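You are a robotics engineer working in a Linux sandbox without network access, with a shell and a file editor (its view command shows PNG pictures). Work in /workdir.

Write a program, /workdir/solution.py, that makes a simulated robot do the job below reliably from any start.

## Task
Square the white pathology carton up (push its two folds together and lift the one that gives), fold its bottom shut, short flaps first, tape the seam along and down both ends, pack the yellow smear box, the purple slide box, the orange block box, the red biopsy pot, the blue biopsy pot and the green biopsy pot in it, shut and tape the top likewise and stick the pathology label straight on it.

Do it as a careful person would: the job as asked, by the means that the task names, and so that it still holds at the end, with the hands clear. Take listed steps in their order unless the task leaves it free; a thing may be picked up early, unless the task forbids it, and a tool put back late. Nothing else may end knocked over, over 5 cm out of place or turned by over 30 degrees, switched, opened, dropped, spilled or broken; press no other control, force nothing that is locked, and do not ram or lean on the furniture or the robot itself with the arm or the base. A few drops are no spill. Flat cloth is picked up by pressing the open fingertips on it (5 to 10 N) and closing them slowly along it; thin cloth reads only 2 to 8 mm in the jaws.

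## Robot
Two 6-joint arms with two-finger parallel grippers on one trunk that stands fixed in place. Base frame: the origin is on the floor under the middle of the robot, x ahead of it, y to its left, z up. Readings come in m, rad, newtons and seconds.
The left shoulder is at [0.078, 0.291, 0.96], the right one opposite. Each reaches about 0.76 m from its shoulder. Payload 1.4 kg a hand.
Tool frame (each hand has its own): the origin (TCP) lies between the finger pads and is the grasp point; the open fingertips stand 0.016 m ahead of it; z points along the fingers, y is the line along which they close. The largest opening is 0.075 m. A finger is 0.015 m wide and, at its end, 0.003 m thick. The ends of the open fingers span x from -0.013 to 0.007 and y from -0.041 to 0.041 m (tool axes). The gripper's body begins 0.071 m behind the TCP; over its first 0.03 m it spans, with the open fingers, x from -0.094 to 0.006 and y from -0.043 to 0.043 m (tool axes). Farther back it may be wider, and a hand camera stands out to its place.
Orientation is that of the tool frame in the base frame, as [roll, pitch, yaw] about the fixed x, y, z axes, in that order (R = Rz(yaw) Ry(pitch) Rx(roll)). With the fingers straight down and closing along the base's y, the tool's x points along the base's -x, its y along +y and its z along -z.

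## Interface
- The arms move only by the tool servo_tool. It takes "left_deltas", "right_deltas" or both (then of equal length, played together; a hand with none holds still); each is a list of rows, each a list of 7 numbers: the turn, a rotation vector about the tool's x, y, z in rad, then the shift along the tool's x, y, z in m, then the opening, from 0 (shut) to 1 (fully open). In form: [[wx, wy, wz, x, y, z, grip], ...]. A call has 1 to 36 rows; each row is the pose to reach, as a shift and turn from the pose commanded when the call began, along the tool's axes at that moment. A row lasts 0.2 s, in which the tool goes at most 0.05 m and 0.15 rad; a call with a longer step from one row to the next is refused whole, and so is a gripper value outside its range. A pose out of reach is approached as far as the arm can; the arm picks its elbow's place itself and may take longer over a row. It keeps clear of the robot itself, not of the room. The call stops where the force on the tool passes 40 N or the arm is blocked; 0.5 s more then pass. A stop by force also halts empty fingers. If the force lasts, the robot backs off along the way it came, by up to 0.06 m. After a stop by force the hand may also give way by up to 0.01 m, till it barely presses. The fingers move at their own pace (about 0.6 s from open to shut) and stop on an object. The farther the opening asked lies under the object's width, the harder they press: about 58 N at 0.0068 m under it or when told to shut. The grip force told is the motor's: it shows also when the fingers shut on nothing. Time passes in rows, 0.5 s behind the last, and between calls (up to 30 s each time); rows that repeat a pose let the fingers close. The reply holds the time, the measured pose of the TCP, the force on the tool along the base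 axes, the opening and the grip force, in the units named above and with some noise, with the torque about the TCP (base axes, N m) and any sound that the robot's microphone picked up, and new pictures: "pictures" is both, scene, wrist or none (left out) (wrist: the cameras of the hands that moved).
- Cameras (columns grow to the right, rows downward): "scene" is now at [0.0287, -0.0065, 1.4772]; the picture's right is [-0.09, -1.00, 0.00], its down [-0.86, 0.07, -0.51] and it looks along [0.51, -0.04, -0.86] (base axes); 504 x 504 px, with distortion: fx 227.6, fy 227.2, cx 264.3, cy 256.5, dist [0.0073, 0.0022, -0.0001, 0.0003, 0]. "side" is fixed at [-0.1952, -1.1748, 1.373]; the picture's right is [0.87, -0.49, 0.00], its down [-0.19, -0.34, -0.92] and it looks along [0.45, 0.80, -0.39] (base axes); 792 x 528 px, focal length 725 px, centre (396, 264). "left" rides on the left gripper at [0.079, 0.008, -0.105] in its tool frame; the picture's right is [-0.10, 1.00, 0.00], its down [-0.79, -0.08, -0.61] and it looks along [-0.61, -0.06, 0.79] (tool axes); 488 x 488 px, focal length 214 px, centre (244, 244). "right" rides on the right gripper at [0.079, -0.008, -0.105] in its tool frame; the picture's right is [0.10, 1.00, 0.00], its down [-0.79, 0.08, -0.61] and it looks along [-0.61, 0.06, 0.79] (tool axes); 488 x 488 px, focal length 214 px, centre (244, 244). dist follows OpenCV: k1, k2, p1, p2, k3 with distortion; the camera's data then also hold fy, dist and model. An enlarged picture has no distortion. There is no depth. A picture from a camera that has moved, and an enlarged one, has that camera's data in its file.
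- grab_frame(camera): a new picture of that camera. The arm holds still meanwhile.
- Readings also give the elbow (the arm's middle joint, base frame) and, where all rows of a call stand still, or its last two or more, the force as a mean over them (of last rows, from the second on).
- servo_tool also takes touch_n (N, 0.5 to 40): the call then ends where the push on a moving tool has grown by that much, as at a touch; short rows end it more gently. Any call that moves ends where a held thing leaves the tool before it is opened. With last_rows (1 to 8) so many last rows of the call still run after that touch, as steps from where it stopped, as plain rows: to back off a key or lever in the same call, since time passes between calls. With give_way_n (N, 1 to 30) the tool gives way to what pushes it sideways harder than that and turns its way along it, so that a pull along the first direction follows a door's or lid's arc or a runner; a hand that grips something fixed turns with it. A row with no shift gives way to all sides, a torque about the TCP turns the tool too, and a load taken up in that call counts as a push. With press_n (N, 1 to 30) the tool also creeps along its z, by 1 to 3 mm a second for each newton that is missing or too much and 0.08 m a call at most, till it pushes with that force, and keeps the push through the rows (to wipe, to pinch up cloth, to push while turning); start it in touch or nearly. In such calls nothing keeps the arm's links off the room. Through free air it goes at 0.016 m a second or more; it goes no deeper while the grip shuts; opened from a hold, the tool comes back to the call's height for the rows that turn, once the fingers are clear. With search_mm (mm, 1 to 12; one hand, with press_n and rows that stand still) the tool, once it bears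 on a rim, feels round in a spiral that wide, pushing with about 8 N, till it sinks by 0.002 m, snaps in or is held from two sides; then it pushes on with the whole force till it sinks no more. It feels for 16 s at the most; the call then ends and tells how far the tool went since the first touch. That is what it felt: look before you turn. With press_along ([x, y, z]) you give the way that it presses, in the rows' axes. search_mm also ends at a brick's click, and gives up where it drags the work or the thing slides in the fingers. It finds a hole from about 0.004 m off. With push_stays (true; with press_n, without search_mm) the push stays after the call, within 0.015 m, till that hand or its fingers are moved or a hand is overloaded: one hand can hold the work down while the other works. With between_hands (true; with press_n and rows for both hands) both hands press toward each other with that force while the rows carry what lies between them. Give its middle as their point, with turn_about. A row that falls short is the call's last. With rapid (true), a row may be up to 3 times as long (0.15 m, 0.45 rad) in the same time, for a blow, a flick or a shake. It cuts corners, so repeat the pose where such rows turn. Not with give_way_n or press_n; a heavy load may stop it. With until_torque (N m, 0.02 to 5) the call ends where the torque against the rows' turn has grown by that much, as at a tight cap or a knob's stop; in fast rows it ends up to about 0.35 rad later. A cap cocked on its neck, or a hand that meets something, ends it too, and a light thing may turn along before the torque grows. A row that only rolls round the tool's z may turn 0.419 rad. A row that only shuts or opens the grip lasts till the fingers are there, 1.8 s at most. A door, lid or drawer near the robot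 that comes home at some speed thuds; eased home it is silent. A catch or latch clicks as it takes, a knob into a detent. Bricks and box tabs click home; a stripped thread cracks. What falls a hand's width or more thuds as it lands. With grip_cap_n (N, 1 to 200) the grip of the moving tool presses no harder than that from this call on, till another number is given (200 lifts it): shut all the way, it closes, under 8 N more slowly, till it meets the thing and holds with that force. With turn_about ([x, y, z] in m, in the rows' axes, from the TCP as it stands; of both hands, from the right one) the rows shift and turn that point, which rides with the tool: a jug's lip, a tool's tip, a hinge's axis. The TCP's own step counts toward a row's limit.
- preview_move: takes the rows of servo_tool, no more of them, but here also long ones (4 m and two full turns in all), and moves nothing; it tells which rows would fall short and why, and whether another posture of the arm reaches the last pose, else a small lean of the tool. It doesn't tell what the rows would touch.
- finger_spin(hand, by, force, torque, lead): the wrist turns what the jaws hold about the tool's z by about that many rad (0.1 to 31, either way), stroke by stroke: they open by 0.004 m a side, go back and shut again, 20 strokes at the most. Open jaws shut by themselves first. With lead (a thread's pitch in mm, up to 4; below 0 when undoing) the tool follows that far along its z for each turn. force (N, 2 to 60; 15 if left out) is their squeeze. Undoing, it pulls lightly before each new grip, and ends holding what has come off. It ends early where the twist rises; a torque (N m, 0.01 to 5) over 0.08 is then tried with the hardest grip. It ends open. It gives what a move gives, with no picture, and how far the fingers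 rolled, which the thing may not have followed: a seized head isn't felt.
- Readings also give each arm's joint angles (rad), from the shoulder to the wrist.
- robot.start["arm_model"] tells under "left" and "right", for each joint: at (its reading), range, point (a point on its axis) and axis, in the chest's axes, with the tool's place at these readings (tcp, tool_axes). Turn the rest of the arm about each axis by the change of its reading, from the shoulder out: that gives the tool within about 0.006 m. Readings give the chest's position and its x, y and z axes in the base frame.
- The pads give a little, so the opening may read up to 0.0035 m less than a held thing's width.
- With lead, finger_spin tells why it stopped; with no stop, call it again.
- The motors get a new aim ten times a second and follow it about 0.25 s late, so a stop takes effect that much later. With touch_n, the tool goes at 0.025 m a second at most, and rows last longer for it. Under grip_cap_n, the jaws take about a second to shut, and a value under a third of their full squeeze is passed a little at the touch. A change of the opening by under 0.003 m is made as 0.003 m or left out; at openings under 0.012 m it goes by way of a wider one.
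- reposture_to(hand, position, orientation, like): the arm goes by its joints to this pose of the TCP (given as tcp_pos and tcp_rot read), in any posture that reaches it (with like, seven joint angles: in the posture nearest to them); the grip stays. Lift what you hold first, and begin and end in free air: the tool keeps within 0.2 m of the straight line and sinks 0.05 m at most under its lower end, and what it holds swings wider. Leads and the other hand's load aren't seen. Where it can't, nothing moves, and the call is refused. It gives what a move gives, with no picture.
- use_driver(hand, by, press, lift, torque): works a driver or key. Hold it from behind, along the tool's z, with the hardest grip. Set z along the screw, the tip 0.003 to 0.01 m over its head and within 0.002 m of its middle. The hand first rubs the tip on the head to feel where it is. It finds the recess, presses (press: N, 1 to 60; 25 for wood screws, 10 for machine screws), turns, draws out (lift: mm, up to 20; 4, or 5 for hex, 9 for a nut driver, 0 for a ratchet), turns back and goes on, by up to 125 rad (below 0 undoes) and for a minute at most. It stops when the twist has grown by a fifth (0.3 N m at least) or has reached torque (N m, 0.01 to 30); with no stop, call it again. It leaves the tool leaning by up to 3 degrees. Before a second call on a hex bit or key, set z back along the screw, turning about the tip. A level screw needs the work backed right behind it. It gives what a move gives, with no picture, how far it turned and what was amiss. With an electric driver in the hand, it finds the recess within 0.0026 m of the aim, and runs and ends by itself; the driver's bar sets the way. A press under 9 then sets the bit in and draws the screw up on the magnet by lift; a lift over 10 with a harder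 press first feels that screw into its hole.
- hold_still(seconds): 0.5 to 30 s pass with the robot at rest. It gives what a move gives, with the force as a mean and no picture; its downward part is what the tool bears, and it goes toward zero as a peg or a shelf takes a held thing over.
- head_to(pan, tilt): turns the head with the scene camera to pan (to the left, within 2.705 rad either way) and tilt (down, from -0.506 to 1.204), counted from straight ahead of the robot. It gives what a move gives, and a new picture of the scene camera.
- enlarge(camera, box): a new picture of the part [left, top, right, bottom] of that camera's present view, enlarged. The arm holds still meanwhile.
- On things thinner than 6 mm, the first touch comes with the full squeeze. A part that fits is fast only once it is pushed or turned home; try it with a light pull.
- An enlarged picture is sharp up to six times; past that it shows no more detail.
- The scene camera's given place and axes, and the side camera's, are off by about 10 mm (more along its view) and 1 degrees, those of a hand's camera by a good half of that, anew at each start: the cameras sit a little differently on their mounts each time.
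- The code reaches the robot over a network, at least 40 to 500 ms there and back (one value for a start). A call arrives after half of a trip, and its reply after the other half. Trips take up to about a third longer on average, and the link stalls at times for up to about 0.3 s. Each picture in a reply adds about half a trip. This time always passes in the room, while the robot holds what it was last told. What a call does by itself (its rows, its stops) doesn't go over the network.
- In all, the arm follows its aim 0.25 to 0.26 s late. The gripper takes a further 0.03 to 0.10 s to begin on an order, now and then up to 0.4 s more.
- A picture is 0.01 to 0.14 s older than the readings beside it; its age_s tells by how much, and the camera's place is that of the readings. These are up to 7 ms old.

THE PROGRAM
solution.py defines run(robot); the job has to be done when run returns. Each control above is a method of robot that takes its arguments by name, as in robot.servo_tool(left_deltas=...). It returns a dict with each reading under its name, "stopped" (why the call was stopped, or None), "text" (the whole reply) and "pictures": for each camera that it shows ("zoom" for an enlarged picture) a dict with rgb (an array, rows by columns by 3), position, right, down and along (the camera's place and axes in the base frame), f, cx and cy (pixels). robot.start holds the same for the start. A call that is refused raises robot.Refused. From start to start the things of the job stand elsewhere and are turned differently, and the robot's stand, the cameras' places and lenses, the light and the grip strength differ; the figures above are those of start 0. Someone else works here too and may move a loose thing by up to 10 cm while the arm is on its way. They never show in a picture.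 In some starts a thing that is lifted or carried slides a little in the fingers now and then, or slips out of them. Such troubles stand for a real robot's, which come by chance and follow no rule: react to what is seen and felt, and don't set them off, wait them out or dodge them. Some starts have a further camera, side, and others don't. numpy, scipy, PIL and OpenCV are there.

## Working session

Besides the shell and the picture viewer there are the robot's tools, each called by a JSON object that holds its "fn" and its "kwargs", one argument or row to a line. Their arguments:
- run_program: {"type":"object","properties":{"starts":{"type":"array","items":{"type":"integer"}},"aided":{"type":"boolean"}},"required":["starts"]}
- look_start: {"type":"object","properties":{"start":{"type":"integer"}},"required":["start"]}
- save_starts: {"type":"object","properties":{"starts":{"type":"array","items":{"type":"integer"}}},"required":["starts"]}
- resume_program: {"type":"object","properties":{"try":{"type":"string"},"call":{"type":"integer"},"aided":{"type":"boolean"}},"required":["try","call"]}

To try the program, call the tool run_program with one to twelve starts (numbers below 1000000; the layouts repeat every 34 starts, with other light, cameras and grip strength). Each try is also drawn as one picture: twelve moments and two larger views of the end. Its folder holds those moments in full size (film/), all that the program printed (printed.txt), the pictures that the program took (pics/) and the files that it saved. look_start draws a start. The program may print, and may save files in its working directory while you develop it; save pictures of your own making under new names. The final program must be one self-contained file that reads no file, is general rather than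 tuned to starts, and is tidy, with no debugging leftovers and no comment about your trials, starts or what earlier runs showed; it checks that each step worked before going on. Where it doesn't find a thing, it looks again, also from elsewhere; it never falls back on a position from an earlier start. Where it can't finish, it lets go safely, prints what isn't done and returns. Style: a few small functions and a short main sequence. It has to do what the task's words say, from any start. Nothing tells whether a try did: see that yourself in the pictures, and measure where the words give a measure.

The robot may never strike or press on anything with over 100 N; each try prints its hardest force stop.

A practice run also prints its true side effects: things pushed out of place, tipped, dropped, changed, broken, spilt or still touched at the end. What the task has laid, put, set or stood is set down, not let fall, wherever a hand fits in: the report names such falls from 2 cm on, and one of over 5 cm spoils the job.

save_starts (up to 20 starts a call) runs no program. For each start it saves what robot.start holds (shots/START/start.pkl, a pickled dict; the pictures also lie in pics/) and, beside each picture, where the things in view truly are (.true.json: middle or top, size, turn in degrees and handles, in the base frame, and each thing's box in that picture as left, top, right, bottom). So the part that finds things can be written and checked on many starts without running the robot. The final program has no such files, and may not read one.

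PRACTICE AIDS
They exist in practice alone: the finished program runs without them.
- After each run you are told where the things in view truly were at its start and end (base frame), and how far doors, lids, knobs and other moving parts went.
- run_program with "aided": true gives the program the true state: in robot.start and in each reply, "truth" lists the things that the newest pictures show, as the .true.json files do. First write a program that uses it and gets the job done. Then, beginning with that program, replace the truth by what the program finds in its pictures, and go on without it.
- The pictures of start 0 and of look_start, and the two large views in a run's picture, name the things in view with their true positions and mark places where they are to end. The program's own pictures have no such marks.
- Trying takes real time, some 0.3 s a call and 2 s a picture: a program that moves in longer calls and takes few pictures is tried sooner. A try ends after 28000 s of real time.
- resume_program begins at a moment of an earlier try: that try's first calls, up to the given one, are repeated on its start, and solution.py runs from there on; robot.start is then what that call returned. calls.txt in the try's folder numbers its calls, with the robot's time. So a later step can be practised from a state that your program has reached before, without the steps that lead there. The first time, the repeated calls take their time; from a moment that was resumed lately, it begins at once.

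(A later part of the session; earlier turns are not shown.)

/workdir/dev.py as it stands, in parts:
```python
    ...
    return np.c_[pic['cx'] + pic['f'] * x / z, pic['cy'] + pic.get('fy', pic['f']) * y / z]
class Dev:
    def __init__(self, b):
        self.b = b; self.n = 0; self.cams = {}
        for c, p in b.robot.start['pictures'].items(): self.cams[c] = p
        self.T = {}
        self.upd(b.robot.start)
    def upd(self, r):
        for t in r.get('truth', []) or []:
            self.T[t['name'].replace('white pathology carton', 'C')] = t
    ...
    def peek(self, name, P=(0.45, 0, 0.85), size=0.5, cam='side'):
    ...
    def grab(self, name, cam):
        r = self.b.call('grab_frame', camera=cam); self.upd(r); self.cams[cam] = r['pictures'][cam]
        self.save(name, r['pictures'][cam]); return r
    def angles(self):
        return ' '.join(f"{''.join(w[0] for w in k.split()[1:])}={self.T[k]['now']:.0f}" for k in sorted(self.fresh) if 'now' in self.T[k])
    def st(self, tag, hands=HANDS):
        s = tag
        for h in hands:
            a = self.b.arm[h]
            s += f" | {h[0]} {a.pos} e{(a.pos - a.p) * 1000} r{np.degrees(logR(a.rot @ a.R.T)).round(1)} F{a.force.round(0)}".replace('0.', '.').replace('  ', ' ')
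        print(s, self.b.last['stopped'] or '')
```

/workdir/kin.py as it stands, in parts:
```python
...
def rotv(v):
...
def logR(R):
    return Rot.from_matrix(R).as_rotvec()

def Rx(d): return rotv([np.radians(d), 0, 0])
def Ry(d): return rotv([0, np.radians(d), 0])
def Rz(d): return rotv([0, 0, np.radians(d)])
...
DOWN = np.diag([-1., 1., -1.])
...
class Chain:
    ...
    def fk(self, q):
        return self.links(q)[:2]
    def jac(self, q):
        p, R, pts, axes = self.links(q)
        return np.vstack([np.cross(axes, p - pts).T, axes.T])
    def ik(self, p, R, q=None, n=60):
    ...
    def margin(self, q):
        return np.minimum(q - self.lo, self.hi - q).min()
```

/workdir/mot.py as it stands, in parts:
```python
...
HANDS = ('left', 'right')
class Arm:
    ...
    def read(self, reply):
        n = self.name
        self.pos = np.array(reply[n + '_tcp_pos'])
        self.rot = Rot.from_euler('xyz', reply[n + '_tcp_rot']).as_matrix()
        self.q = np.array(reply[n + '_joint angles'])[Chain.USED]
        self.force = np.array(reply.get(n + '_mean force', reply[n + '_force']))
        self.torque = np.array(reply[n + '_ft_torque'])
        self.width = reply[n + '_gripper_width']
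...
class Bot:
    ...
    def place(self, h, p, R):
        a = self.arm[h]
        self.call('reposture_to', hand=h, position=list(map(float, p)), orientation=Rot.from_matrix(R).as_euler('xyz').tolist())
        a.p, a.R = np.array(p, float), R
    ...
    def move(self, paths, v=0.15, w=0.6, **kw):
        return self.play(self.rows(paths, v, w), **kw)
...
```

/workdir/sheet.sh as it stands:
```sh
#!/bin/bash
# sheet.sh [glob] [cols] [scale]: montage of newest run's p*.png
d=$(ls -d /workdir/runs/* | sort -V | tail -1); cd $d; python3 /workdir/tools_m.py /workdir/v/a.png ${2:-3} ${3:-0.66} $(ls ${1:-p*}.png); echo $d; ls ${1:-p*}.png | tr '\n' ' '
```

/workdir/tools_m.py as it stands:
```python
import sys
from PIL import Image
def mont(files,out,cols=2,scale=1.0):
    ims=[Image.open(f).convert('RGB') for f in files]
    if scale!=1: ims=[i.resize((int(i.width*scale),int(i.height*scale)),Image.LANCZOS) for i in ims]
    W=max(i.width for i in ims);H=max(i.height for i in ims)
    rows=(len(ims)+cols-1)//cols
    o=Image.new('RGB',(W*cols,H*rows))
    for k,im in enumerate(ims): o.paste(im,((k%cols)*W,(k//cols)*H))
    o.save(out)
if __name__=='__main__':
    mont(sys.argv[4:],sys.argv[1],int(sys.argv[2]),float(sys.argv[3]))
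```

{"fn": "run_program", "kwargs": {
  "starts": [31],
  "aided": true
}}

```text
start 31: the program ran to its end; ended at 22 s after 19 calls; force stops 0; side effects: lab carton back is still touched; lab carton left is still touched; picture: runs/006_start31/film.png
truly, at the start (base frame, m): white pathology carton middle [0.418, -0.034, 0.742], turned -77.0 degrees; yellow smear box middle [0.347, 0.215, 0.755], turned 24.0 degrees; white pathology carton inside top [0.375, -0.044, 0.818], turned -77.0 degrees; purple slide box middle [0.283, 0.373, 0.759], turned 25.0 degrees; orange block box middle [0.315, 0.294, 0.761], turned 18.0 degrees; red biopsy pot middle [0.371, 0.408, 0.765], turned 22.0 degrees; blue biopsy pot middle [0.403, 0.33, 0.765], turned 22.0 degrees; green biopsy pot middle [0.435, 0.251, 0.765], turned 22.0 degrees; pathology label middle [0.34, -0.571, 0.815], turned -72.0 degrees; specimen tray middle [0.352, 0.309, 0.746], turned 22.0 degrees; white pathology carton left bottom flap middle [0.328, -0.019, 0.748], turned to 0.0 degrees (shut 90.0, open 0.0); white pathology carton front bottom flap middle [0.332, -0.054, 0.742], turned to 0.0 degrees (shut 90.0, open 0.0); white pathology carton left wall middle [0.41, 0.0, 0.748], turned to 2.0 degrees (shut 90.0, open 0.0); white pathology carton back bottom flap middle [0.366, -0.2, 0.751], turned to 0.0 degrees (shut 90.0, open 0.0); white pathology carton back wall middle [0.453, -0.18, 0.751], turned to 178.0 degrees (shut 90.0, open 0.0); white pathology carton left top flap middle [0.493, 0.02, 0.748], turned to 0.0 degrees (shut 90.0, open 0.0)
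truly, at the end (base frame, m): white pathology carton middle [0.412, -0.019, 0.742], turned -76.0 degrees; yellow smear box middle [0.347, 0.215, 0.755], turned 24.0 degrees; white pathology carton inside top [0.368, -0.029, 0.819], turned -76.0 degrees; purple slide box middle [0.283, 0.373, 0.759], turned 25.0 degrees; orange block box middle [0.315, 0.294, 0.761], turned 18.0 degrees; red biopsy pot middle [0.371, 0.408, 0.765], turned 22.0 degrees; blue biopsy pot middle [0.403, 0.33, 0.765], turned 22.0 degrees; green biopsy pot middle [0.435, 0.251, 0.765], turned 22.0 degrees; pathology label middle [0.34, -0.571, 0.815], turned -72.0 degrees; white pathology carton left wall middle [0.403, 0.015, 0.748], turned to 2.0 degrees (shut 90.0, open 0.0); white pathology carton left top flap middle [0.485, 0.036, 0.748], turned to 0.0 degrees (shut 90.0, open 0.0); white pathology carton back wall middle [0.448, -0.164, 0.751], turned to 178.0 degrees (shut 90.0, open 0.0); white pathology carton right top flap middle [0.539, -0.178, 0.744], turned to -0.0 degrees (shut 90.0, open 0.0); white pathology carton right bottom flap middle [0.374, -0.219, 0.744], turned to -0.0 degrees (shut 90.0, open 0.0); white pathology carton left bottom flap middle [0.321, -0.005, 0.748], turned to 0.0 degrees (shut 90.0, open 0.0); red tape gun middle [0.381, -0.381, 0.769], turned -8.0 degrees
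truly, parts that move: white pathology carton left bottom flap turns from 90 (shut) to 0 (open) degrees: 0 at the start, 0 to 0 on the way, 0 at the end; white pathology carton front bottom flap turns from 90 (shut) to 0 (open) degrees: 0 at the start, 0 to 0 on the way, 0 at the end; white pathology carton left wall turns from 90 (shut) to 0 (open) degrees: 2 at the start, 2 to 2 on the way, 2 at the end; white pathology carton back bottom flap turns from 90 (shut) to 0 (open) degrees: 0 at the start, 0 to 0 on the way, 0 at the end; white pathology carton back wall turns from 90 (shut) to 0 (open) degrees: 178 at the start, 178 to 178 on the way, 178 at the end; white pathology carton left top flap turns from 90 (shut) to 0 (open) degrees: 0 at the start, 0 to 0 on the way, 0 at the end; white pathology carton right top flap turns from 90 (shut) to 0 (open) degrees: -0 at the start, -0 to -0 on the way, -0 at the end; white pathology carton back top flap turns from 90 (shut) to 0 (open) degrees: 0 at the start, 0 to 0 on the way, 0 at the end
above | l [.386 .09 .785] e[-3.703 -2.291 9.4 ] r[-.1 1. -1.1] F[ . -2. 3.] | r [ .478 -.31  .787] e[-3.933 -3.599 1.6 ] r[-.8 .7 -1.1] F[ 1. -1. 3.] 
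dz0.01 | l [.391 .088 .778] e[ .897 -5.091 11.6 ] r[-.9 -.2 -1. ] F[ 1. -1. 4.] | r [ .485 -.31  .78 ] e[ 3.367 -3.699 13.9 ] r[-.9 -.7 -1.1] F[ 1. -. 4.] 
dz0.0 | l [.391 .087 .767] e[ 1.797 -5.691 11.5 ] r[-.9 -.2 -1. ] F[ 1. -1. 3.] | r [ .485 -.31  .77 ] e[ 3.167 -3.699 13.7 ] r[-.8 -.6 -1. ] F[ . -. 3.] 
dz-0.005 | l [.392 .087 .762] e[ 2.097 -5.891 11.2 ] r[-1. -.3 -1.1] F[ 1. -1. 4.] | r [ .486 -.31  .765] e[ 4.267 -3.499 13.6 ] r[-.8 -.8 -1.1] F[ 1. -. 5.] 
dz-0.01 | l [.392 .087 .758] e[ 2.297 -6.191 11.7 ] r[-1. -.3 -1. ] F[ . -2. 3.] | r [ .486 -.31  .76 ] e[ 4.667 -3.499 13.9 ] r[-.8 -.8 -1.1] F[ 1. -1. 3.] 
dz-0.02 | l [.393 .086 .757] e[ 2.997 -6.391 21.  ] r[-1. -.4 -1. ] F[-2. -2. 9.] | r [ .487 -.31  .756] e[ 5.467 -3.499 19.8 ] r[-.8 -.9 -1. ] F[-1. . 8.] 
dz-0.003 | l [.393 .086 .758] e[ 3.097 -6.491 4.8 ] r[-1. -.5 -1. ] F[ . -1. 3.] | r [ .487 -.31  .757] e[ 5.567 -3.499 3.6 ] r[-.8 -1. -1. ] F[ 3. -1. 1.] 
bw=178 ftf=0 lbf=0 ltf=0 lw=2 rtf=-0
s0.02 | l [.397 .071 .762] e[1.873 2.568 5.2 ] r[-1. -.7 -.7] F[-8. 7. 3.] | r [ .487 -.305 .757] e[ 9.266 -17.987  .5 ] r[-2.5 -1.1 -.5] F[1. -4. .] 
s0.03 | l [.397 .071 .762] e[1.873 2.568 5.2 ] r[-.9 -.6 -.6] F[-7. 7. 2.] | r [ .485 -.298 .757] e[ 9.816 -2.13  .4 ] r[-3.1 -1. -.4] F[1. -4. .] 
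bw=178 ftf=0 lbf=0 ltf=0 lw=2 rtf=-0
s0.04 | l [.397 .071 .762] e[1.873 2.468 5.3 ] r[-.9 -.6 -.6] F[-8. 6. 1.] | r [ .482 -.287 .757] e[ 8.865 -19.674  .4 ] r[-3.2 -1.1 -.3] F[1. -3. -.] 
s0.05 | l [.395 .075 .762] e[-.227 6.368 5.  ] r[ .2 -.3 -.5] F[-6. 7. 2.] | r [ .48 -.281 .757] e[ 9.915 -23.518  .5 ] r[-3.5 -1. -.3] F[11. -4. .] 
bw=178 ftf=0 lbf=0 ltf=0 lw=2 rtf=-0
s0.06 | l [.392 .08 .762] e[-3.427 11.268 5.  ] r[ 1.6 .5 -.4] F[-6. 6. 4.] | r [ .479 -.275 .758] e[ 1.564 -26.561  .6 ] r[-4.1 -1.2 -.4] F[11. -6. -.] 
s0.07 | l [.389 .084 .762] e[-6.027 15.768 4.8 ] r[ 2.7 .9 -.3] F[-5. 7. 3.] | r [ .478 -.27  .758] e[ 11.814 -31.005  .8 ] r[-4.8 -1.5 -.6] F[11. -7. 1.] 
bw=178 ftf=0 lbf=0 ltf=0 lw=2 rtf=-0
```

```bash
cd /workdir; ./sheet.sh "p*" 2 0.9
```

```text
/workdir/runs/006_start31
p00_a.png p01_a.png p02_a.png p03_a.png 
```

View /workdir/v/a.png

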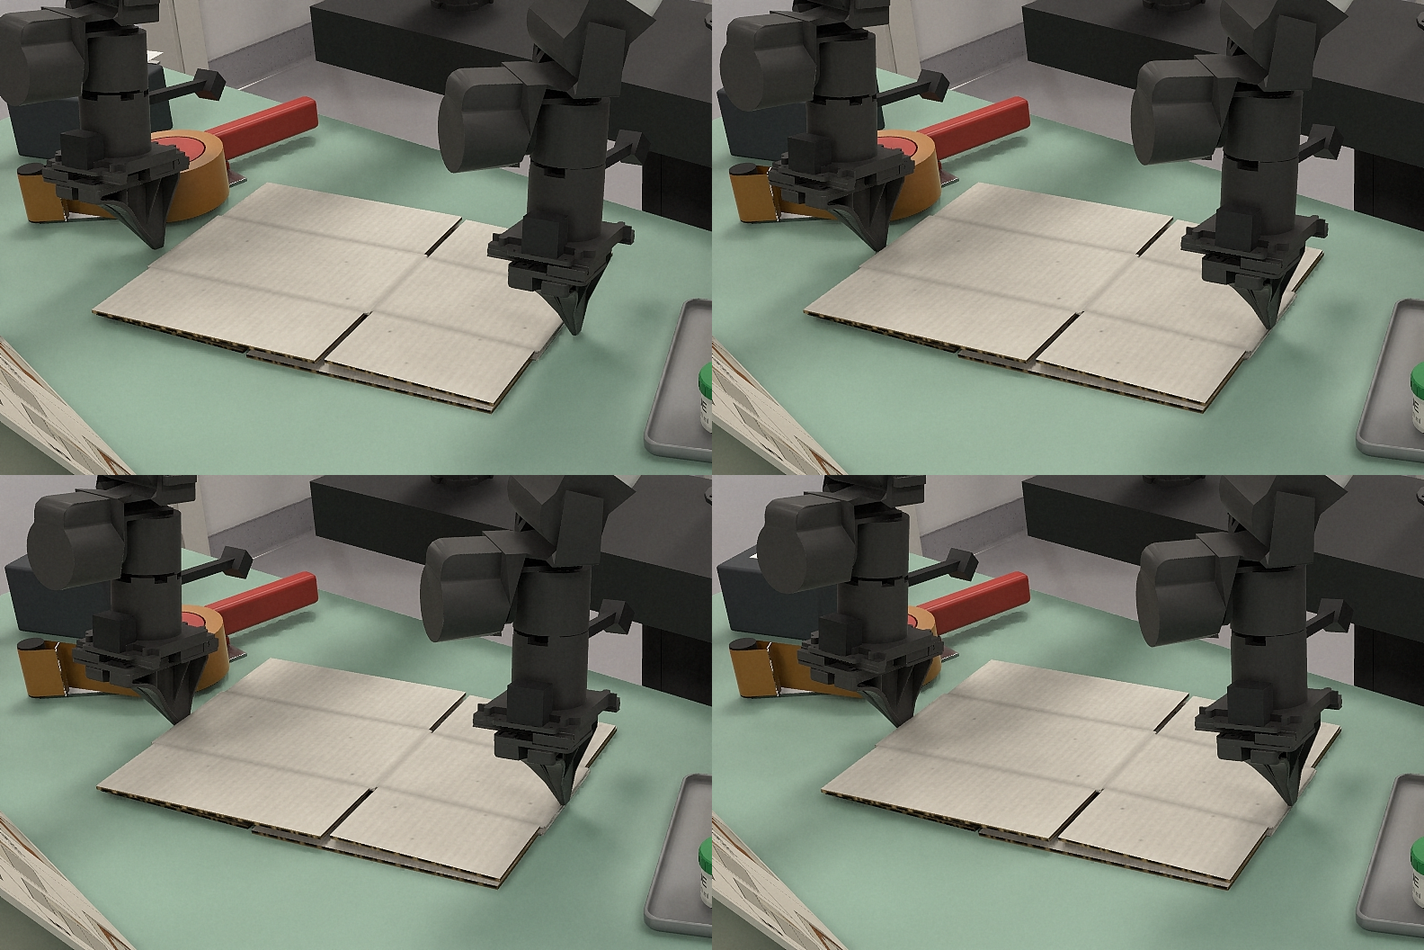

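```bash
cd /workdir; cat >> dev.py <<'E'
def logged(b):
    """keep every reading with the commanded pose"""
    b.log = []
    play = b.play
    def wrapped(rows, **kw):
        r = play(rows, **kw)
        for h in rows:
            a = b.arm[h]
            b.log.append(dict(h=h, p=a.p, R=a.R, q=a.q, pos=a.pos, rot=a.rot, F=a.force, T=a.torque, stop=r['stopped'], t=r['time']))
        pickle.dump((b.log, b.robot.start['arm_model']), open('log.pkl', 'wb'))
        return r
    b.play = wrapped
E
cat > solution.py <<'E'
import sys
sys.path.insert(0,'/workdir')
from dev import *
def run(robot):
    b=Bot(robot); d=Dev(b); logged(b)
    t=d.T['C inside']; yaw=t['yaw']; M=Rz(yaw); X,Y,Z=M.T
    c=np.array(t['top']); c[2]=0.74; c+=0.045*Y
    RL=Rz(yaw+90)@Ry(-10)@DOWN; RR=RL
    pl=c-0.13*X+0.016*Z; pr=c+0.28*X+0.016*Z
    b.place('right',[0.35,-0.3,1.0],DOWN); b.place('left',[0.35,0.3,1.0],DOWN)
    rng=np.random.default_rng(0)
    for k in range(25):
        w={}
        for h,s in (('left',1),('right',-1)):
            while True:
                p=np.array([rng.uniform(0.3,0.52),s*rng.uniform(0.15,0.4),rng.uniform(0.9,1.0)]); R=Rz(rng.uniform(-40,40))@Ry(rng.uniform(-50,0))@Rx(rng.uniform(-20,20))@DOWN
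                q,e=b.arm[h].chain.ik(p,R)
                if e<1e-4 and b.arm[h].chain.margin(q)>0.15 and q[2]>0.7: break
            w[h]=[(p,R)]
        b.move(w,v=rng.choice([0.05,0.2]))
        if k%3==0: b.move({h:[(None,)]*5 for h in HANDS})
    b.move({'left':[(pl+0.15*Z,RL,0),(pl+0.02*Z,)],'right':[(pr+0.15*Z,RR,0),(pr+0.02*Z,)]})
    b.move({'left':[(pl-0.012*Z,)],'right':[(pr-0.012*Z,)]},v=0.03); d.st('down')
    for k in range(6):
        s=0.04+0.015*k
        b.move({'left':[(pl+(s-0.01)*X-0.004*Z,)],'right':[(pr-s*X+0.001*Z,)]},v=0.03); d.st(f's{s}')
        if k%2:
            d.peek('a',c+0.07*X+0.05*Z,0.6); print(d.angles())
    for k in range(1,4):
        b.move({'right':[(pr-s*X+0.015*k*Z,)]},v=0.03); d.st(f'up{k}')
        d.peek('a',c+0.07*X+0.05*Z,0.6); print(d.angles())
E
```

```text
(no output)
```

{"fn": "run_program", "kwargs": {
  "starts": [31],
  "aided": true
}}

```text
start 31: the program ran to its end; ended at 124 s after 53 calls; force stops 0; side effects: lab carton back is still touched; lab carton left is still touched; picture: runs/007_start31/film.png
truly, at the start (base frame, m): white pathology carton middle [0.418, -0.034, 0.742], turned -77.0 degrees; yellow smear box middle [0.347, 0.215, 0.755], turned 24.0 degrees; white pathology carton inside top [0.375, -0.044, 0.818], turned -77.0 degrees; purple slide box middle [0.283, 0.373, 0.759], turned 25.0 degrees; orange block box middle [0.315, 0.294, 0.761], turned 18.0 degrees; red biopsy pot middle [0.371, 0.408, 0.765], turned 22.0 degrees; blue biopsy pot middle [0.403, 0.33, 0.765], turned 22.0 degrees; green biopsy pot middle [0.435, 0.251, 0.765], turned 22.0 degrees; pathology label middle [0.34, -0.571, 0.815], turned -72.0 degrees; specimen tray middle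 [0.352, 0.309, 0.746], turned 22.0 degrees; white pathology carton left bottom flap middle [0.328, -0.019, 0.748], turned to 0.0 degrees (shut 90.0, open 0.0); white pathology carton front bottom flap middle [0.332, -0.054, 0.742], turned to 0.0 degrees (shut 90.0, open 0.0); white pathology carton left wall middle [0.41, 0.0, 0.748], turned to 2.0 degrees (shut 90.0, open 0.0); white pathology carton back bottom flap middle [0.366, -0.2, 0.751], turned to 0.0 degrees (shut 90.0, open 0.0); white pathology carton back wall middle [0.453, -0.18, 0.751], turned to 178.0 degrees (shut 90.0, open 0.0); white pathology carton left top flap middle [0.493, 0.02, 0.748], turned to 0.0 degrees (shut 90.0, open 0.0)
truly, at the end (base frame, m): white pathology carton middle [0.408, -0.019, 0.752], turned -76.0 degrees; yellow smear box middle [0.347, 0.215, 0.755], turned 24.0 degrees; white pathology carton inside top [0.363, -0.022, 0.828], turned -76.0 degrees; purple slide box middle [0.283, 0.373, 0.759], turned 25.0 degrees; orange block box middle [0.315, 0.294, 0.761], turned 18.0 degrees; red biopsy pot middle [0.371, 0.408, 0.765], turned 22.0 degrees; blue biopsy pot middle [0.403, 0.33, 0.765], turned 22.0 degrees; green biopsy pot middle [0.435, 0.251, 0.765], turned 22.0 degrees; pathology label middle [0.34, -0.571, 0.815], turned -72.0 degrees; white pathology carton left wall middle [0.4, 0.016, 0.755], turned to 2.0 degrees (shut 90.0, open 0.0); white pathology carton left top flap middle [0.482, 0.036, 0.755], turned to 0.0 degrees (shut 90.0, open 0.0); white pathology carton right top flap middle [0.534, -0.178, 0.771], turned to -0.0 degrees (shut 90.0, open 0.0); white pathology carton back wall middle [0.443, -0.163, 0.774], turned to 178.0 degrees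 (shut 90.0, open 0.0); white pathology carton left bottom flap middle [0.317, -0.004, 0.755], turned to 0.0 degrees (shut 90.0, open 0.0); red tape gun middle [0.381, -0.381, 0.769], turned -8.0 degrees; white pathology carton front top flap middle [0.495, 0.002, 0.752], turned to 0.0 degrees (shut 90.0, open 0.0)
truly, parts that move: white pathology carton left bottom flap turns from 90 (shut) to 0 (open) degrees: 0 at the start, 0 to 0 on the way, 0 at the end; white pathology carton front bottom flap turns from 90 (shut) to 0 (open) degrees: 0 at the start, 0 to 0 on the way, 0 at the end; white pathology carton left wall turns from 90 (shut) to 0 (open) degrees: 2 at the start, 2 to 2 on the way, 2 at the end; white pathology carton back bottom flap turns from 90 (shut) to 0 (open) degrees: 0 at the start, 0 to 0 on the way, 0 at the end; white pathology carton back wall turns from 90 (shut) to 0 (open) degrees: 178 at the start, 178 to 178 on the way, 178 at the end; white pathology carton left top flap turns from 90 (shut) to 0 (open) degrees: 0 at the start, 0 to 0 on the way, 0 at the end; white pathology carton right top flap turns from 90 (shut) to 0 (open) degrees: -0 at the start, -0 to -0 on the way, -0 at the end; white pathology carton back top flap turns from 90 (shut) to 0 (open) degrees: 0 at the start, 0 to 0 on the way, 0 at the end
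down | l [.393 .089 .757] e[ 3.597 -3.891 13.4 ] r[-.8 . -.8] F[ 1. -1. 6.] | r [ .486 -.308 .757] e[ 3.967 -1.099 12.8 ] r[-1. -.6 . ] F[1. . 4.] 
s0.04 | l [.396 .072 .758] e[-.752 8.14  6.4 ] r[ 1.1 -.1 -.5] F[-7. 6. 2.] | r [ .484 -.291 .758] e[ 11.365 -23.474  .6 ] r[-4.1 -1.6 -.3] F[ 9. -4. -1.] 
s0.055 | l [.396 .07 .758] e[-3.426 21.556 6.1 ] r[ 3.  1.1 -.4] F[-8. 1. 4.] | r [ .482 -.284 .758] e[ 12.939 -3.59  .8 ] r[-4.8 -1.9 -.6] F[12. -6. -.] 
bw=178 ftf=0 lbf=0 ltf=0 lw=2 rtf=-0
s0.07 | l [.396 .07 .758] e[-7.6  36.071 6.4 ] r[ 5.8 2.3 -.6] F[-1. 14.  5.] | r [ .482 -.281 .758] e[ 15.914 -42.505  1.2 ] r[-7.1 -2.4 -1.1] F[12. -8. .] 
s0.08499999999999999 | l [.393 .072 .759] e[-13.274 52.787  6.6 ] r[ 9.6 3.9 -.9] F[-9. 17. 5.] | r [ .481 -.276 .759] e[ 18.688 -52.421  1.7 ] r[-9. -3. -1.5] F[ 12. -1.  .] 
bw=178 ftf=0 lbf=0 ltf=0 lw=2 rtf=-0
s0.1 | l [.392 .074 .758] e[-18.149 68.702  6.3 ] r[12.5 5.3 -1.2] F[-1. 19.  6.] | r [ .48 -.273 .759] e[ 21.162 -63.236  2.1 ] r[-1.9 -3.3 -1.9] F[ 11. -12. -2.] 
s0.11499999999999999 | l [.388 .077 .759] e[-25.423 86.518  6.8 ] r[16.6 7.6 -1.7] F[-11. 24.  6.] | r [ .479 -.266 .76 ] e[ 23.136 -71.052  2.8 ] r[-12.5 -3.8 -2.4] F[ 1. -14. -2.] 
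bw=178 ftf=0 lbf=0 ltf=0 lw=2 rtf=-0
up1 | l [.387 .078 .759] e[-26.423 87.718  6.6 ] r[16.8 7.9 -1.7] F[-11. 23.  5.] | r [ .478 -.265 .764] e[ 22.336 -7.152 -7.3 ] r[-12.5 -3.8 -2.5] F[ 9. -14. -4.] 
bw=178 ftf=0 lbf=0 ltf=0 lw=2 rtf=-0
up2 | l [.387 .079 .759] e[-26.623 88.118  6.6 ] r[17.1 7.9 -1.8] F[-1. 23.  6.] | r [ .477 -.264 .778] e[ 2.936 -69.652 -7.9 ] r[-12.4 -3.9 -2.5] F[ 5. -14. -4.] 
bw=178 ftf=0 lbf=0 ltf=0 lw=2 rtf=-0
up3 | l [.386 .079 .759] e[-27.023 88.318  6.7 ] r[17.2 8. -1.8] F[-1. 22.  6.] | r [ .474 -.263 .793] e[ 17.936 -68.752 -8.2 ] r[-12.5 -3.5 -2.4] F[ 3. -14. -4.] 
bw=178 ftf=0 lbf=0 ltf=0 lw=2 rtf=-0
```

```bash
cd /workdir; ./sheet.sh "p*" 3 0.66
```

```text
/workdir/runs/007_start31
p00_a.png p01_a.png p02_a.png p03_a.png p04_a.png p05_a.png 
```

View /workdir/v/a.png

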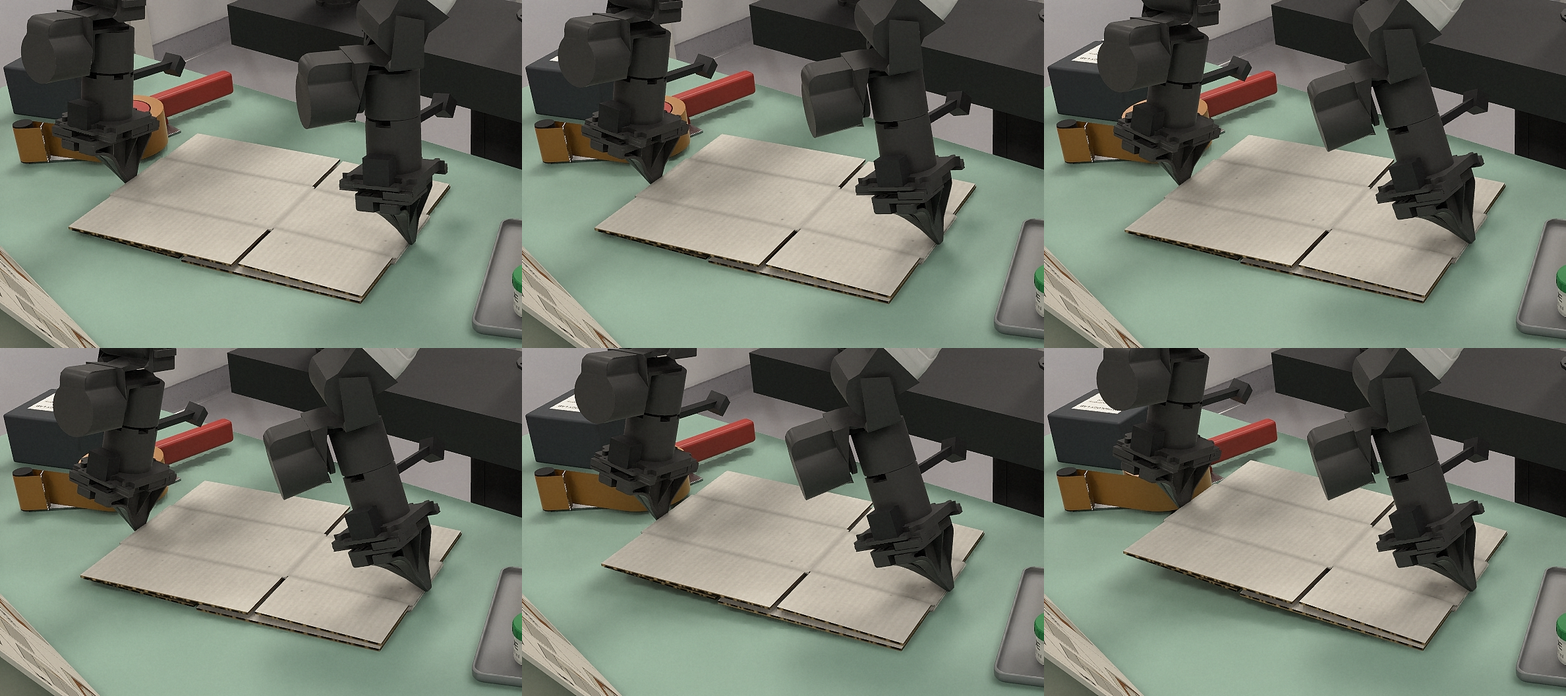

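```bash
cd /workdir; python3 - <<'E'
import re
s=open('dev.py').read()
s=s.replace('''s += f" | {h[0]} {a.pos} e{(a.pos - a.p) * 1000} r{np.degrees(logR(a.rot @ a.R.T)).round(1)} F{a.force.round(0)}".replace('0.', '.').replace('  ', ' ')''','''s += f" | {h[0]} {ii(a.pos * 1000)} e{ii((a.pos - a.p) * 1000)} r{ii(np.degrees(logR(a.rot @ a.R.T)))} F{ii(a.force)}"''')
s=s.replace("class Dev:","def ii(v): return '[' + ' '.join(str(int(round(x))) for x in v) + ']'\nclass Dev:")
open('dev.py','w').write(s)
E
cat > /tmp/fit.py <<'E'
import sys; sys.path.insert(0,'/workdir')
from dev import *
log,am=pickle.load(open(sys.argv[1],'rb'))
for h in HANDS:
    c=Chain(am[h],np.array([0,0,0.96]))
    L=[l for l in log if l['h']==h]
    E=[];T=[];DQ=[];prev=None
    for l in L:
        qc,e=c.ik(l['p'],l['R'],l['q'])
        J=c.jac(l['q']); tau=J.T@np.r_[l['F'],l['T']]
        E.append(l['q']-qc);T.append(tau);DQ.append(qc-prev if prev is not None else qc*0);prev=qc
    E,T,DQ=map(np.array,(E,T,DQ))
    print(h)
    for j in range(6):
        A=np.c_[E[:,j],np.ones(len(E))]; k=np.linalg.lstsq(A,T[:,j],rcond=None)[0]
        m=(np.abs(DQ[:,j])>0.08)&(np.arange(len(E))<35)
        A2=np.c_[-np.sign(DQ[m,j]),np.ones(m.sum())]; f=np.linalg.lstsq(A2,E[m,j],rcond=None)[0]
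        print(j,'K %.1f off %.2f res %.2f'%(k[0],k[1],np.std(A@k-T[:,j])),'| deadband %.4f bias %.4f res %.4f'%(f[0],f[1],np.std(A2@f-E[m,j])), 'n',m.sum())
    if h=='right':
        for e,dq,t in list(zip(E,DQ,T))[:14]: print(ii(e*1000),ii(dq*100),t.round(2))
E
python3 /tmp/fit.py runs/007_start31/log.pkl
```

```text
left
0 K 74.8 off -0.07 res 0.54 | deadband 0.0065 bias 0.0010 res 0.0028 n 22
1 K -37.1 off 0.06 res 1.01 | deadband 0.0170 bias -0.0012 res 0.0109 n 22
2 K 123.2 off 0.20 res 0.89 | deadband 0.0202 bias 0.0059 res 0.0082 n 23
3 K 9.3 off 0.86 res 2.00 | deadband 0.0366 bias -0.0020 res 0.0119 n 20
4 K 10.1 off 0.06 res 0.35 | deadband 0.0227 bias -0.0004 res 0.0073 n 24
5 K 11.5 off -0.04 res 0.17 | deadband 0.0268 bias 0.0029 res 0.0083 n 22
right
0 K 72.3 off 0.09 res 0.53 | deadband 0.0061 bias 0.0001 res 0.0022 n 22
1 K -42.9 off 0.12 res 0.97 | deadband 0.0182 bias -0.0025 res 0.0055 n 21
2 K 144.3 off -0.26 res 0.73 | deadband 0.0167 bias 0.0042 res 0.0105 n 25
3 K -28.7 off -0.35 res 1.76 | deadband 0.0309 bias -0.0061 res 0.0169 n 23
4 K 9.2 off 0.07 res 0.27 | deadband 0.0280 bias 0.0007 res 0.0093 n 23
5 K 7.2 off -0.02 res 0.19 | deadband 0.0260 bias -0.0007 res 0.0101 n 24
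[-8 19 -11 32 -22 20] [0 0 0 0 0 0] [ 0.29 -0.93 -2.6  -1.67 -0.06 -0.12]
[-8 19 -10 20 -21 13] [0 0 0 0 0 0] [ 0.34 -0.78 -2.63 -1.77 -0.07 -0.19]
[-5 15 -20 34 24 -26] [30 0 12 -13 -26 67] [-0.15 -1.25 -2.89 -1.69  0.19 -0.04]
[-5 18 -17 26 -29 -20] [4 -32 18 -11 26 19] [-0.34 -0.75 -2.5  -1.55  0.15 -0.07]
[7 -8 27 -5 59 52] [-87 1 26 -27 -86 -86] [ 0.73  1.32  2.88  1.58 -0.1   0.32]
[5 -8 25 -5 26 21] [0 0 0 0 0 0] [ 0.79  0.91  2.58  1.53 -0.21  0.32]
[-5 -12 16 -45 -34 -37] [48 21 -33 38 112 117] [-1.3   1.12  2.85  1.66  0.33 -0.27]
[5 -19 25 -40 26 31] [-17 0 -32 41 -93 -139] [ 0.98  0.86  2.9   1.99 -0.1   0.32]
[-9 -24 30 -36 -30 -20] [31 53 -45 3 60 50] [-0.89  1.78  4.    3.04  0.04  0.05]
[-7 -24 29 -25 -22 -13] [0 0 0 0 0 0] [-0.88  1.74  3.81  2.86  0.04  0.08]
[-1 17 -16 -33 -40 -47] [40 -78 83 -32 55 113] [ 0.68 -0.61 -2.35 -1.67 -0.2   0.25]
[6 -20 20 -25 21 18] [-59 48 -66 16 -70 -72] [ 0.12  1.98  4.08  2.77  0.07 -0.01]
[7 13 -12 45 43 39] [-33 -24 79 -81 -52 -79] [-0.48 -0.45 -2.39 -1.46  0.31 -0.05]
[7 13 -10 26 26 19] [0 0 0 0 0 0] [-0.41 -0.49 -2.35 -1.39  0.27 -0.05]
```

```bash
cd /workdir
cat > mot.py <<'E'
from kin import *

HANDS = ('left', 'right')
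STIFF = np.array([80., 80., 80., 10., 10., 10.])
FRICTION = np.array([0.0055, 0.016, 0.017, 0.021, 0.02, 0.019])
UP = np.array([0., 0., 1.])

class Arm:
    """One arm: the wanted pose (p, R) and push, and the command that makes the soft joints reach it."""
    def __init__(self, name, start):
        self.name = name
        self.chain = Chain(start['arm_model'][name], np.array(start['chest position']))
        self.grip = 1.0
        self.load = (0.0, np.zeros(3))
        self.lead = {1: FRICTION.copy(), -1: -FRICTION}
        self.read(start)
        self.restart(self.pos, self.rot)

    def read(self, reply):
        n = self.name
        self.pos = np.array(reply[n + '_tcp_pos'])
        self.rot = Rot.from_euler('xyz', reply[n + '_tcp_rot']).as_matrix()
        self.q = self.chain.ik(self.pos, self.rot, np.array(reply[n + '_joint angles'])[Chain.USED], 5)[0]
        self.force = np.array(reply[n + '_force'])
        self.width = reply[n + '_gripper_width']

    def restart(self, p, R):
        self.p, self.R = np.array(p, float), R
        self.cp, self.cR = self.p, R
        self.qd = self.qc = self.chain.ik(self.p, R, self.q)[0]
        self.push = np.zeros(3)
        self.way = np.zeros(6)
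        self.bend = np.zeros(6)

    def command(self):
        lead = np.where(self.way > 0, self.lead[1], np.where(self.way < 0, self.lead[-1], 0))
        self.qc = np.clip(self.qd + lead + self.bend, self.chain.lo + 0.01, self.chain.hi - 0.01)
        return (*self.chain.fk(self.qc), self.grip)

    def aim(self, p, R, grip, push):
        q, miss = self.chain.ik(p, R, self.qd)
        self.miss = miss
        self.way = np.where(np.abs(q - self.qd) > 3e-4, np.sign(q - self.qd), self.way)
        self.p, self.R, self.grip, self.push, self.qd = p, R, grip, push, q
        weight = self.load[0] * UP
        self.bend = self.chain.jac(q).T @ np.r_[push + weight, np.cross(R @ self.load[1], weight)] / STIFF
        return self.command()

    def learn(self, gain=1.0):
        """Take what is left of the error into the joints' leads, and aim each joint at its goal anew."""
        e = self.qd - self.q
        for j in range(6):
            if self.way[j]:
                lead = self.lead[int(self.way[j])]
                lead[j] = np.clip(lead[j] + gain * e[j], *(self.way[j] * FRICTION[j] + np.array([-0.06, 0.06])))
        self.way = np.where(np.abs(e) > 0.15 * FRICTION, np.sign(e), self.way)
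        return self.command()

    def error(self):
        return np.linalg.norm(self.pos - self.p) + 0.1 * np.linalg.norm(logR(self.rot @ self.R.T))

    def torques(self):
        return STIFF * (self.qc - self.q - (self.qc - self.qd - self.bend))

class Bot:
    def __init__(self, robot):
        self.robot = robot
        self.arm = {h: Arm(h, robot.start) for h in HANDS}
        self.last = robot.start

    def call(self, name, **kw):
        reply = getattr(self.robot, name)(**kw)
        if 'left_tcp_pos' in reply:
            for a in self.arm.values():
                a.read(reply)
            self.last = reply
        return reply

    def place(self, h, p, R):
        a = self.arm[h]
        self.call('reposture_to', hand=h, position=list(map(float, p)), orientation=Rot.from_matrix(R).as_euler('xyz').tolist())
        a.restart(p, R)

    def play(self, rows, **kw):
        for i in range(0, max(map(len, rows.values())), 36):
            args = {}
            for h, r in rows.items():
                a = self.arm[h]
                args[h + '_deltas'] = [[*map(float, logR(a.cR.T @ R)), *map(float, a.cR.T @ (p - a.cp)), float(g)] for p, R, g in r[i:i + 36]]
                a.cp, a.cR = r[i:i + 36][-1][:2]
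            reply = self.call('servo_tool', rapid=True, **args, **kw)
            if reply['stopped']:
                for h in rows:
                    self.arm[h].restart(self.arm[h].pos, self.arm[h].rot)
                break
        return reply

    def move(self, paths, v=0.15, w=0.6, rest=1, **kw):
        """paths: hand -> waypoints (p, R, grip, push), None for unchanged. The hands pass their n-th waypoints together."""
        rows = {h: [] for h in paths}
        for k in range(max(map(len, paths.values()))):
            legs, n = {}, 1
            for h, way in paths.items():
                a = self.arm[h]
                now = (a.p, a.R, a.grip, a.push)
                goal = [c if x is None else x for c, x in zip(now, tuple(way[min(k, len(way) - 1)]) + (None,) * 3)]
                step, turn, more = np.asarray(goal[0]) - a.p, logR(a.R.T @ goal[1]), np.asarray(goal[3]) - a.push
                legs[h] = now, step, turn, goal[2], more
                n = max(n, np.linalg.norm(step) / (0.2 * v), np.linalg.norm(turn) / (0.2 * w), np.linalg.norm(more) / 2)
            n = int(np.ceil(n - 1e-6))
            for h, (now, step, turn, grip, more) in legs.items():
                rows[h] += [self.arm[h].aim(now[0] + step * t, now[1] @ rotv(turn * t), grip, now[3] + more * t) for t in np.arange(1, n + 1) / n]
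        return self.play({h: r + r[-1:] * rest for h, r in rows.items()}, **kw)

    def go(self, h, p=None, R=None, g=None, push=None, **kw):
        return self.move({h: [(p, R, g, push)]}, **kw)

    def settle(self, hands=HANDS, tol=0.002, tries=2):
        for _ in range(tries):
            off = [h for h in hands if self.arm[h].error() > tol]
            if not off:
                break
            self.play({h: [self.arm[h].learn()] * 2 for h in off})
E
python3 - <<'E'
s=open('/workdir/dev.py').read()
s=s[:s.index('def logged')]
s=s.replace("e{ii((a.pos - a.p) * 1000)} r{ii(np.degrees(logR(a.rot @ a.R.T)))} F{ii(a.force)}","e{ii((a.pos - a.p) * 1000)} r{ii(np.degrees(logR(a.rot @ a.R.T)))} F{ii(feel(a))}")
s+='''
def feel(a):
    J = a.chain.jac(a.q)[:3]
    w = 1 / (STIFF * FRICTION)
    return np.linalg.lstsq(J.T * w[:, None], a.torques() * w, rcond=None)[0]
'''
open('/workdir/dev.py','w').write(s)
E
cat > solution.py <<'E'
import sys
sys.path.insert(0,'/workdir')
from dev import *
def run(robot):
    b=Bot(robot); d=Dev(b)
    b.place('right',[0.35,-0.3,1.0],Ry(-15)@DOWN); b.place('left',[0.35,0.3,1.0],Ry(-15)@DOWN)
    for tl,tr in ((25,25),(25,0)):
        d.grab('s','side')
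        t=d.T['C inside']; yaw=t['yaw']; M=Rz(yaw); X,Y,Z=M.T
        c=np.array(t['top']); c[2]=0.74; c+=0.045*Y
        RL=Rz(yaw+90)@Rx(-tl)@DOWN; RR=Rz(yaw+90)@Rx(tr)@DOWN
        tip=lambda P,R: P-0.016*R[:,2]
        pl=tip(c-0.125*X+0.002*Z,RL); pr=tip(c+0.275*X+0.002*Z,RR)
        b.move({'left':[(pl+0.12*Z,RL,0),(pl+0.02*Z,)],'right':[(pr+0.12*Z,RR,0),(pr+0.02*Z,)]}); d.st('above')
        b.settle(); d.st('settled')
        b.move({'left':[(pl,)],'right':[(pr,)]},v=0.03); d.st('down')
        b.move({'left':[(pl+0.01*X,)],'right':[(pr-0.01*X,)]},v=0.03); d.st('touch')
        for F in (6,12,18,24):
            b.move({'left':[(None,None,None,F*X)],'right':[(None,None,None,-F*X)]}); d.st(f'F{F}')
            d.peek('a',c+0.07*X+0.05*Z,0.6); print(d.angles())
            if d.T['C left wall']['now']>10: return
        d.peek('l',c-0.11*X,0.12); d.peek('r',c+0.26*X,0.12)
        b.move({'left':[(pl,None,None,0*X),(pl+0.1*Z,)],'right':[(pr,None,None,0*X),(pr+0.1*Z,)]})
E
```

```text
(no output)
```

{"fn": "run_program", "kwargs": {
  "starts": [31],
  "aided": true
}}

```text
start 31: the program ran to its end; ended at 49 s after 35 calls; force stops 0; side effects: none; picture: runs/008_start31/film.png
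truly, at the start (base frame, m): white pathology carton middle [0.418, -0.034, 0.742], turned -77.0 degrees; yellow smear box middle [0.347, 0.215, 0.755], turned 24.0 degrees; white pathology carton inside top [0.375, -0.044, 0.818], turned -77.0 degrees; purple slide box middle [0.283, 0.373, 0.759], turned 25.0 degrees; orange block box middle [0.315, 0.294, 0.761], turned 18.0 degrees; red biopsy pot middle [0.371, 0.408, 0.765], turned 22.0 degrees; blue biopsy pot middle [0.403, 0.33, 0.765], turned 22.0 degrees; green biopsy pot middle [0.435, 0.251, 0.765], turned 22.0 degrees; pathology label middle [0.34, -0.571, 0.815], turned -72.0 degrees; specimen tray middle [0.352, 0.309, 0.746], turned 22.0 degrees; white pathology carton left bottom flap middle [0.328, -0.019, 0.748], turned to 0.0 degrees (shut 90.0, open 0.0); white pathology carton front bottom flap middle [0.332, -0.054, 0.742], turned to 0.0 degrees (shut 90.0, open 0.0); white pathology carton left wall middle [0.41, 0.0, 0.748], turned to 2.0 degrees (shut 90.0, open 0.0); white pathology carton back bottom flap middle [0.366, -0.2, 0.751], turned to 0.0 degrees (shut 90.0, open 0.0); white pathology carton back wall middle [0.453, -0.18, 0.751], turned to 178.0 degrees (shut 90.0, open 0.0); white pathology carton left top flap middle [0.493, 0.02, 0.748], turned to 0.0 degrees (shut 90.0, open 0.0)
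truly, at the end (base frame, m): white pathology carton middle [0.371, 0.104, 0.742], turned -76.0 degrees; yellow smear box middle [0.322, 0.261, 0.755], turned 18.0 degrees; white pathology carton inside top [0.328, 0.093, 0.818], turned -76.0 degrees; purple slide box middle [0.276, 0.425, 0.759], turned 19.0 degrees; orange block box middle [0.299, 0.343, 0.761], turned 12.0 degrees; red biopsy pot middle [0.368, 0.45, 0.765], turned 15.0 degrees; blue biopsy pot middle [0.39, 0.368, 0.765], turned 15.0 degrees; green biopsy pot middle [0.413, 0.286, 0.765], turned 15.0 degrees; pathology label middle [0.34, -0.571, 0.815], turned -72.0 degrees; white pathology carton left wall middle [0.363, 0.138, 0.748], turned to 2.0 degrees (shut 90.0, open 0.0); white pathology carton left top flap middle [0.445, 0.159, 0.748], turned to 0.0 degrees (shut 90.0, open 0.0); white pathology carton front top flap middle [0.457, 0.126, 0.742], turned to 0.0 degrees (shut 90.0, open 0.0); white pathology carton left bottom flap middle [0.28, 0.117, 0.748], turned to 0.0 degrees (shut 90.0, open 0.0); white pathology carton front bottom flap middle [0.285, 0.082, 0.742], turned to 0.0 degrees (shut 90.0, open 0.0); red tape gun middle [0.381, -0.381, 0.769], turned -8.0 degrees; white pathology carton back wall middle [0.409, -0.041, 0.751], turned to 178.0 degrees (shut 90.0, open 0.0)
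truly, parts that move: white pathology carton left bottom flap turns from 90 (shut) to 0 (open) degrees: 0 at the start, 0 to 0 on the way, 0 at the end; white pathology carton front bottom flap turns from 90 (shut) to 0 (open) degrees: 0 at the start, 0 to 0 on the way, 0 at the end; white pathology carton left wall turns from 90 (shut) to 0 (open) degrees: 2 at the start, 2 to 2 on the way, 2 at the end; white pathology carton back bottom flap turns from 90 (shut) to 0 (open) degrees: 0 at the start, 0 to 0 on the way, 0 at the end; white pathology carton back wall turns from 90 (shut) to 0 (open) degrees: 178 at the start, 178 to 178 on the way, 178 at the end; white pathology carton left top flap turns from 90 (shut) to 0 (open) degrees: 0 at the start, 0 to 0 on the way, 0 at the end; white pathology carton right top flap turns from 90 (shut) to 0 (open) degrees: -0 at the start, -0 to -0 on the way, -0 at the end; white pathology carton back top flap turns from 90 (shut) to 0 (open) degrees: 0 at the start, 0 to 0 on the way, 0 at the end
above | l [386 94 775] e[-4 0 -2] r[0 0 0] F[0 1 1] | r [481 -308 780] e[-1 1 3] r[0 0 0] F[0 0 0] 
settled | l [390 94 777] e[1 0 0] r[0 0 0] F[0 0 0] | r [483 -308 777] e[1 0 0] r[0 0 0] F[0 0 0] 
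down | l [391 94 758] e[2 -1 2] r[0 0 0] F[0 0 0] | r [485 -308 758] e[3 0 1] r[0 -1 0] F[0 0 -1] 
touch | l [392 88 758] e[0 3 1] r[0 0 0] F[0 -1 -2] | r [481 -301 753] e[1 -3 -3] r[0 0 -1] F[0 1 0] 
F6 | l [395 80 761] e[3 -5 5] r[-1 0 0] F[2 -5 0] | r [477 -286 754] e[-3 12 -2] r[2 1 0] F[-1 3 1] 
bw=178 ftf=0 lbf=0 ltf=0 lw=2 rtf=-0
F12 | l [409 44 779] e[17 -41 22] r[-8 -4 -2] F[1 -1 2] | r [467 -242 767] e[-13 57 11] r[10 4 0] F[-1 -1 2] 
bw=178 fbf=0 ftf=0 lbf=0 ltf=0 lw=2 rtf=-0
F18 | l [417 22 794] e[25 -62 38] r[-14 -7 -3] F[1 -2 2] | r [456 -217 777] e[-24 82 21] r[15 8 -2] F[-2 0 1] 
bw=178 fbf=0 ftf=0 lbf=0 ltf=0 lw=2 rtf=-0
F24 | l [422 0 810] e[31 -85 53] r[-19 -9 -5] F[0 -1 3] | r [444 -193 789] e[-36 106 33] r[19 12 -3] F[-2 0 1] 
bbf=0 bw=178 fbf=0 ftf=0 ltf=0 lw=2 rtf=-0
above | l [377 138 777] e[0 -2 0] r[0 1 0] F[1 0 0] | r [475 -253 776] e[-1 2 -2] r[0 0 0] F[0 -1 0] 
settled | l [378 139 775] e[1 -1 -1] r[0 0 0] F[0 0 1] | r [477 -255 777] e[1 0 -1] r[0 0 0] F[0 0 1] 
down | l [379 139 759] e[1 -1 2] r[0 -1 0] F[0 0 0] | r [479 -254 761] e[3 1 3] r[0 -1 0] F[0 0 -1] 
touch | l [388 131 760] e[7 1 3] r[0 -2 0] F[-1 -1 -2] | r [478 -245 762] e[5 0 4] r[0 -1 0] F[0 0 -1] 
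F6 | l [398 112 767] e[17 -18 10] r[-3 -4 0] F[-1 0 3] | r [474 -220 762] e[0 25 4] r[5 0 0] F[-1 1 -1] 
bw=178 fbf=0 ftf=0 lbf=0 ltf=0 lw=2 rtf=-0
F12 | l [410 91 781] e[29 -39 24] r[-9 -7 -2] F[-1 -1 2] | r [465 -200 761] e[-9 45 3] r[9 2 0] F[-2 3 0] 
bw=178 fbf=0 ftf=0 lbf=0 ltf=0 lw=2 rtf=-0
F18 | l [417 69 795] e[37 -61 38] r[-14 -9 -3] F[-1 0 2] | r [455 -168 764] e[-19 77 6] r[14 3 1] F[-2 2 0] 
bw=178 fbf=0 ftf=0 lbf=0 ltf=0 lw=2 rtf=-0
F24 | l [423 49 811] e[43 -81 54] r[-19 -11 -5] F[-2 0 2] | r [446 -147 766] e[-28 98 8] r[19 6 1] F[-3 3 0] 
bbf=0 btf=0 bw=178 ftf=0 ltf=0 lw=2 rtf=-0
```

```bash
cd /workdir; ./sheet.sh "p*_[alr]" 3 0.66
```

```text
/workdir/runs/008_start31
p01_a.png p02_a.png p03_a.png p04_a.png p05_l.png p06_r.png p08_a.png p09_a.png p10_a.png p11_a.png p12_l.png p13_r.png 
```

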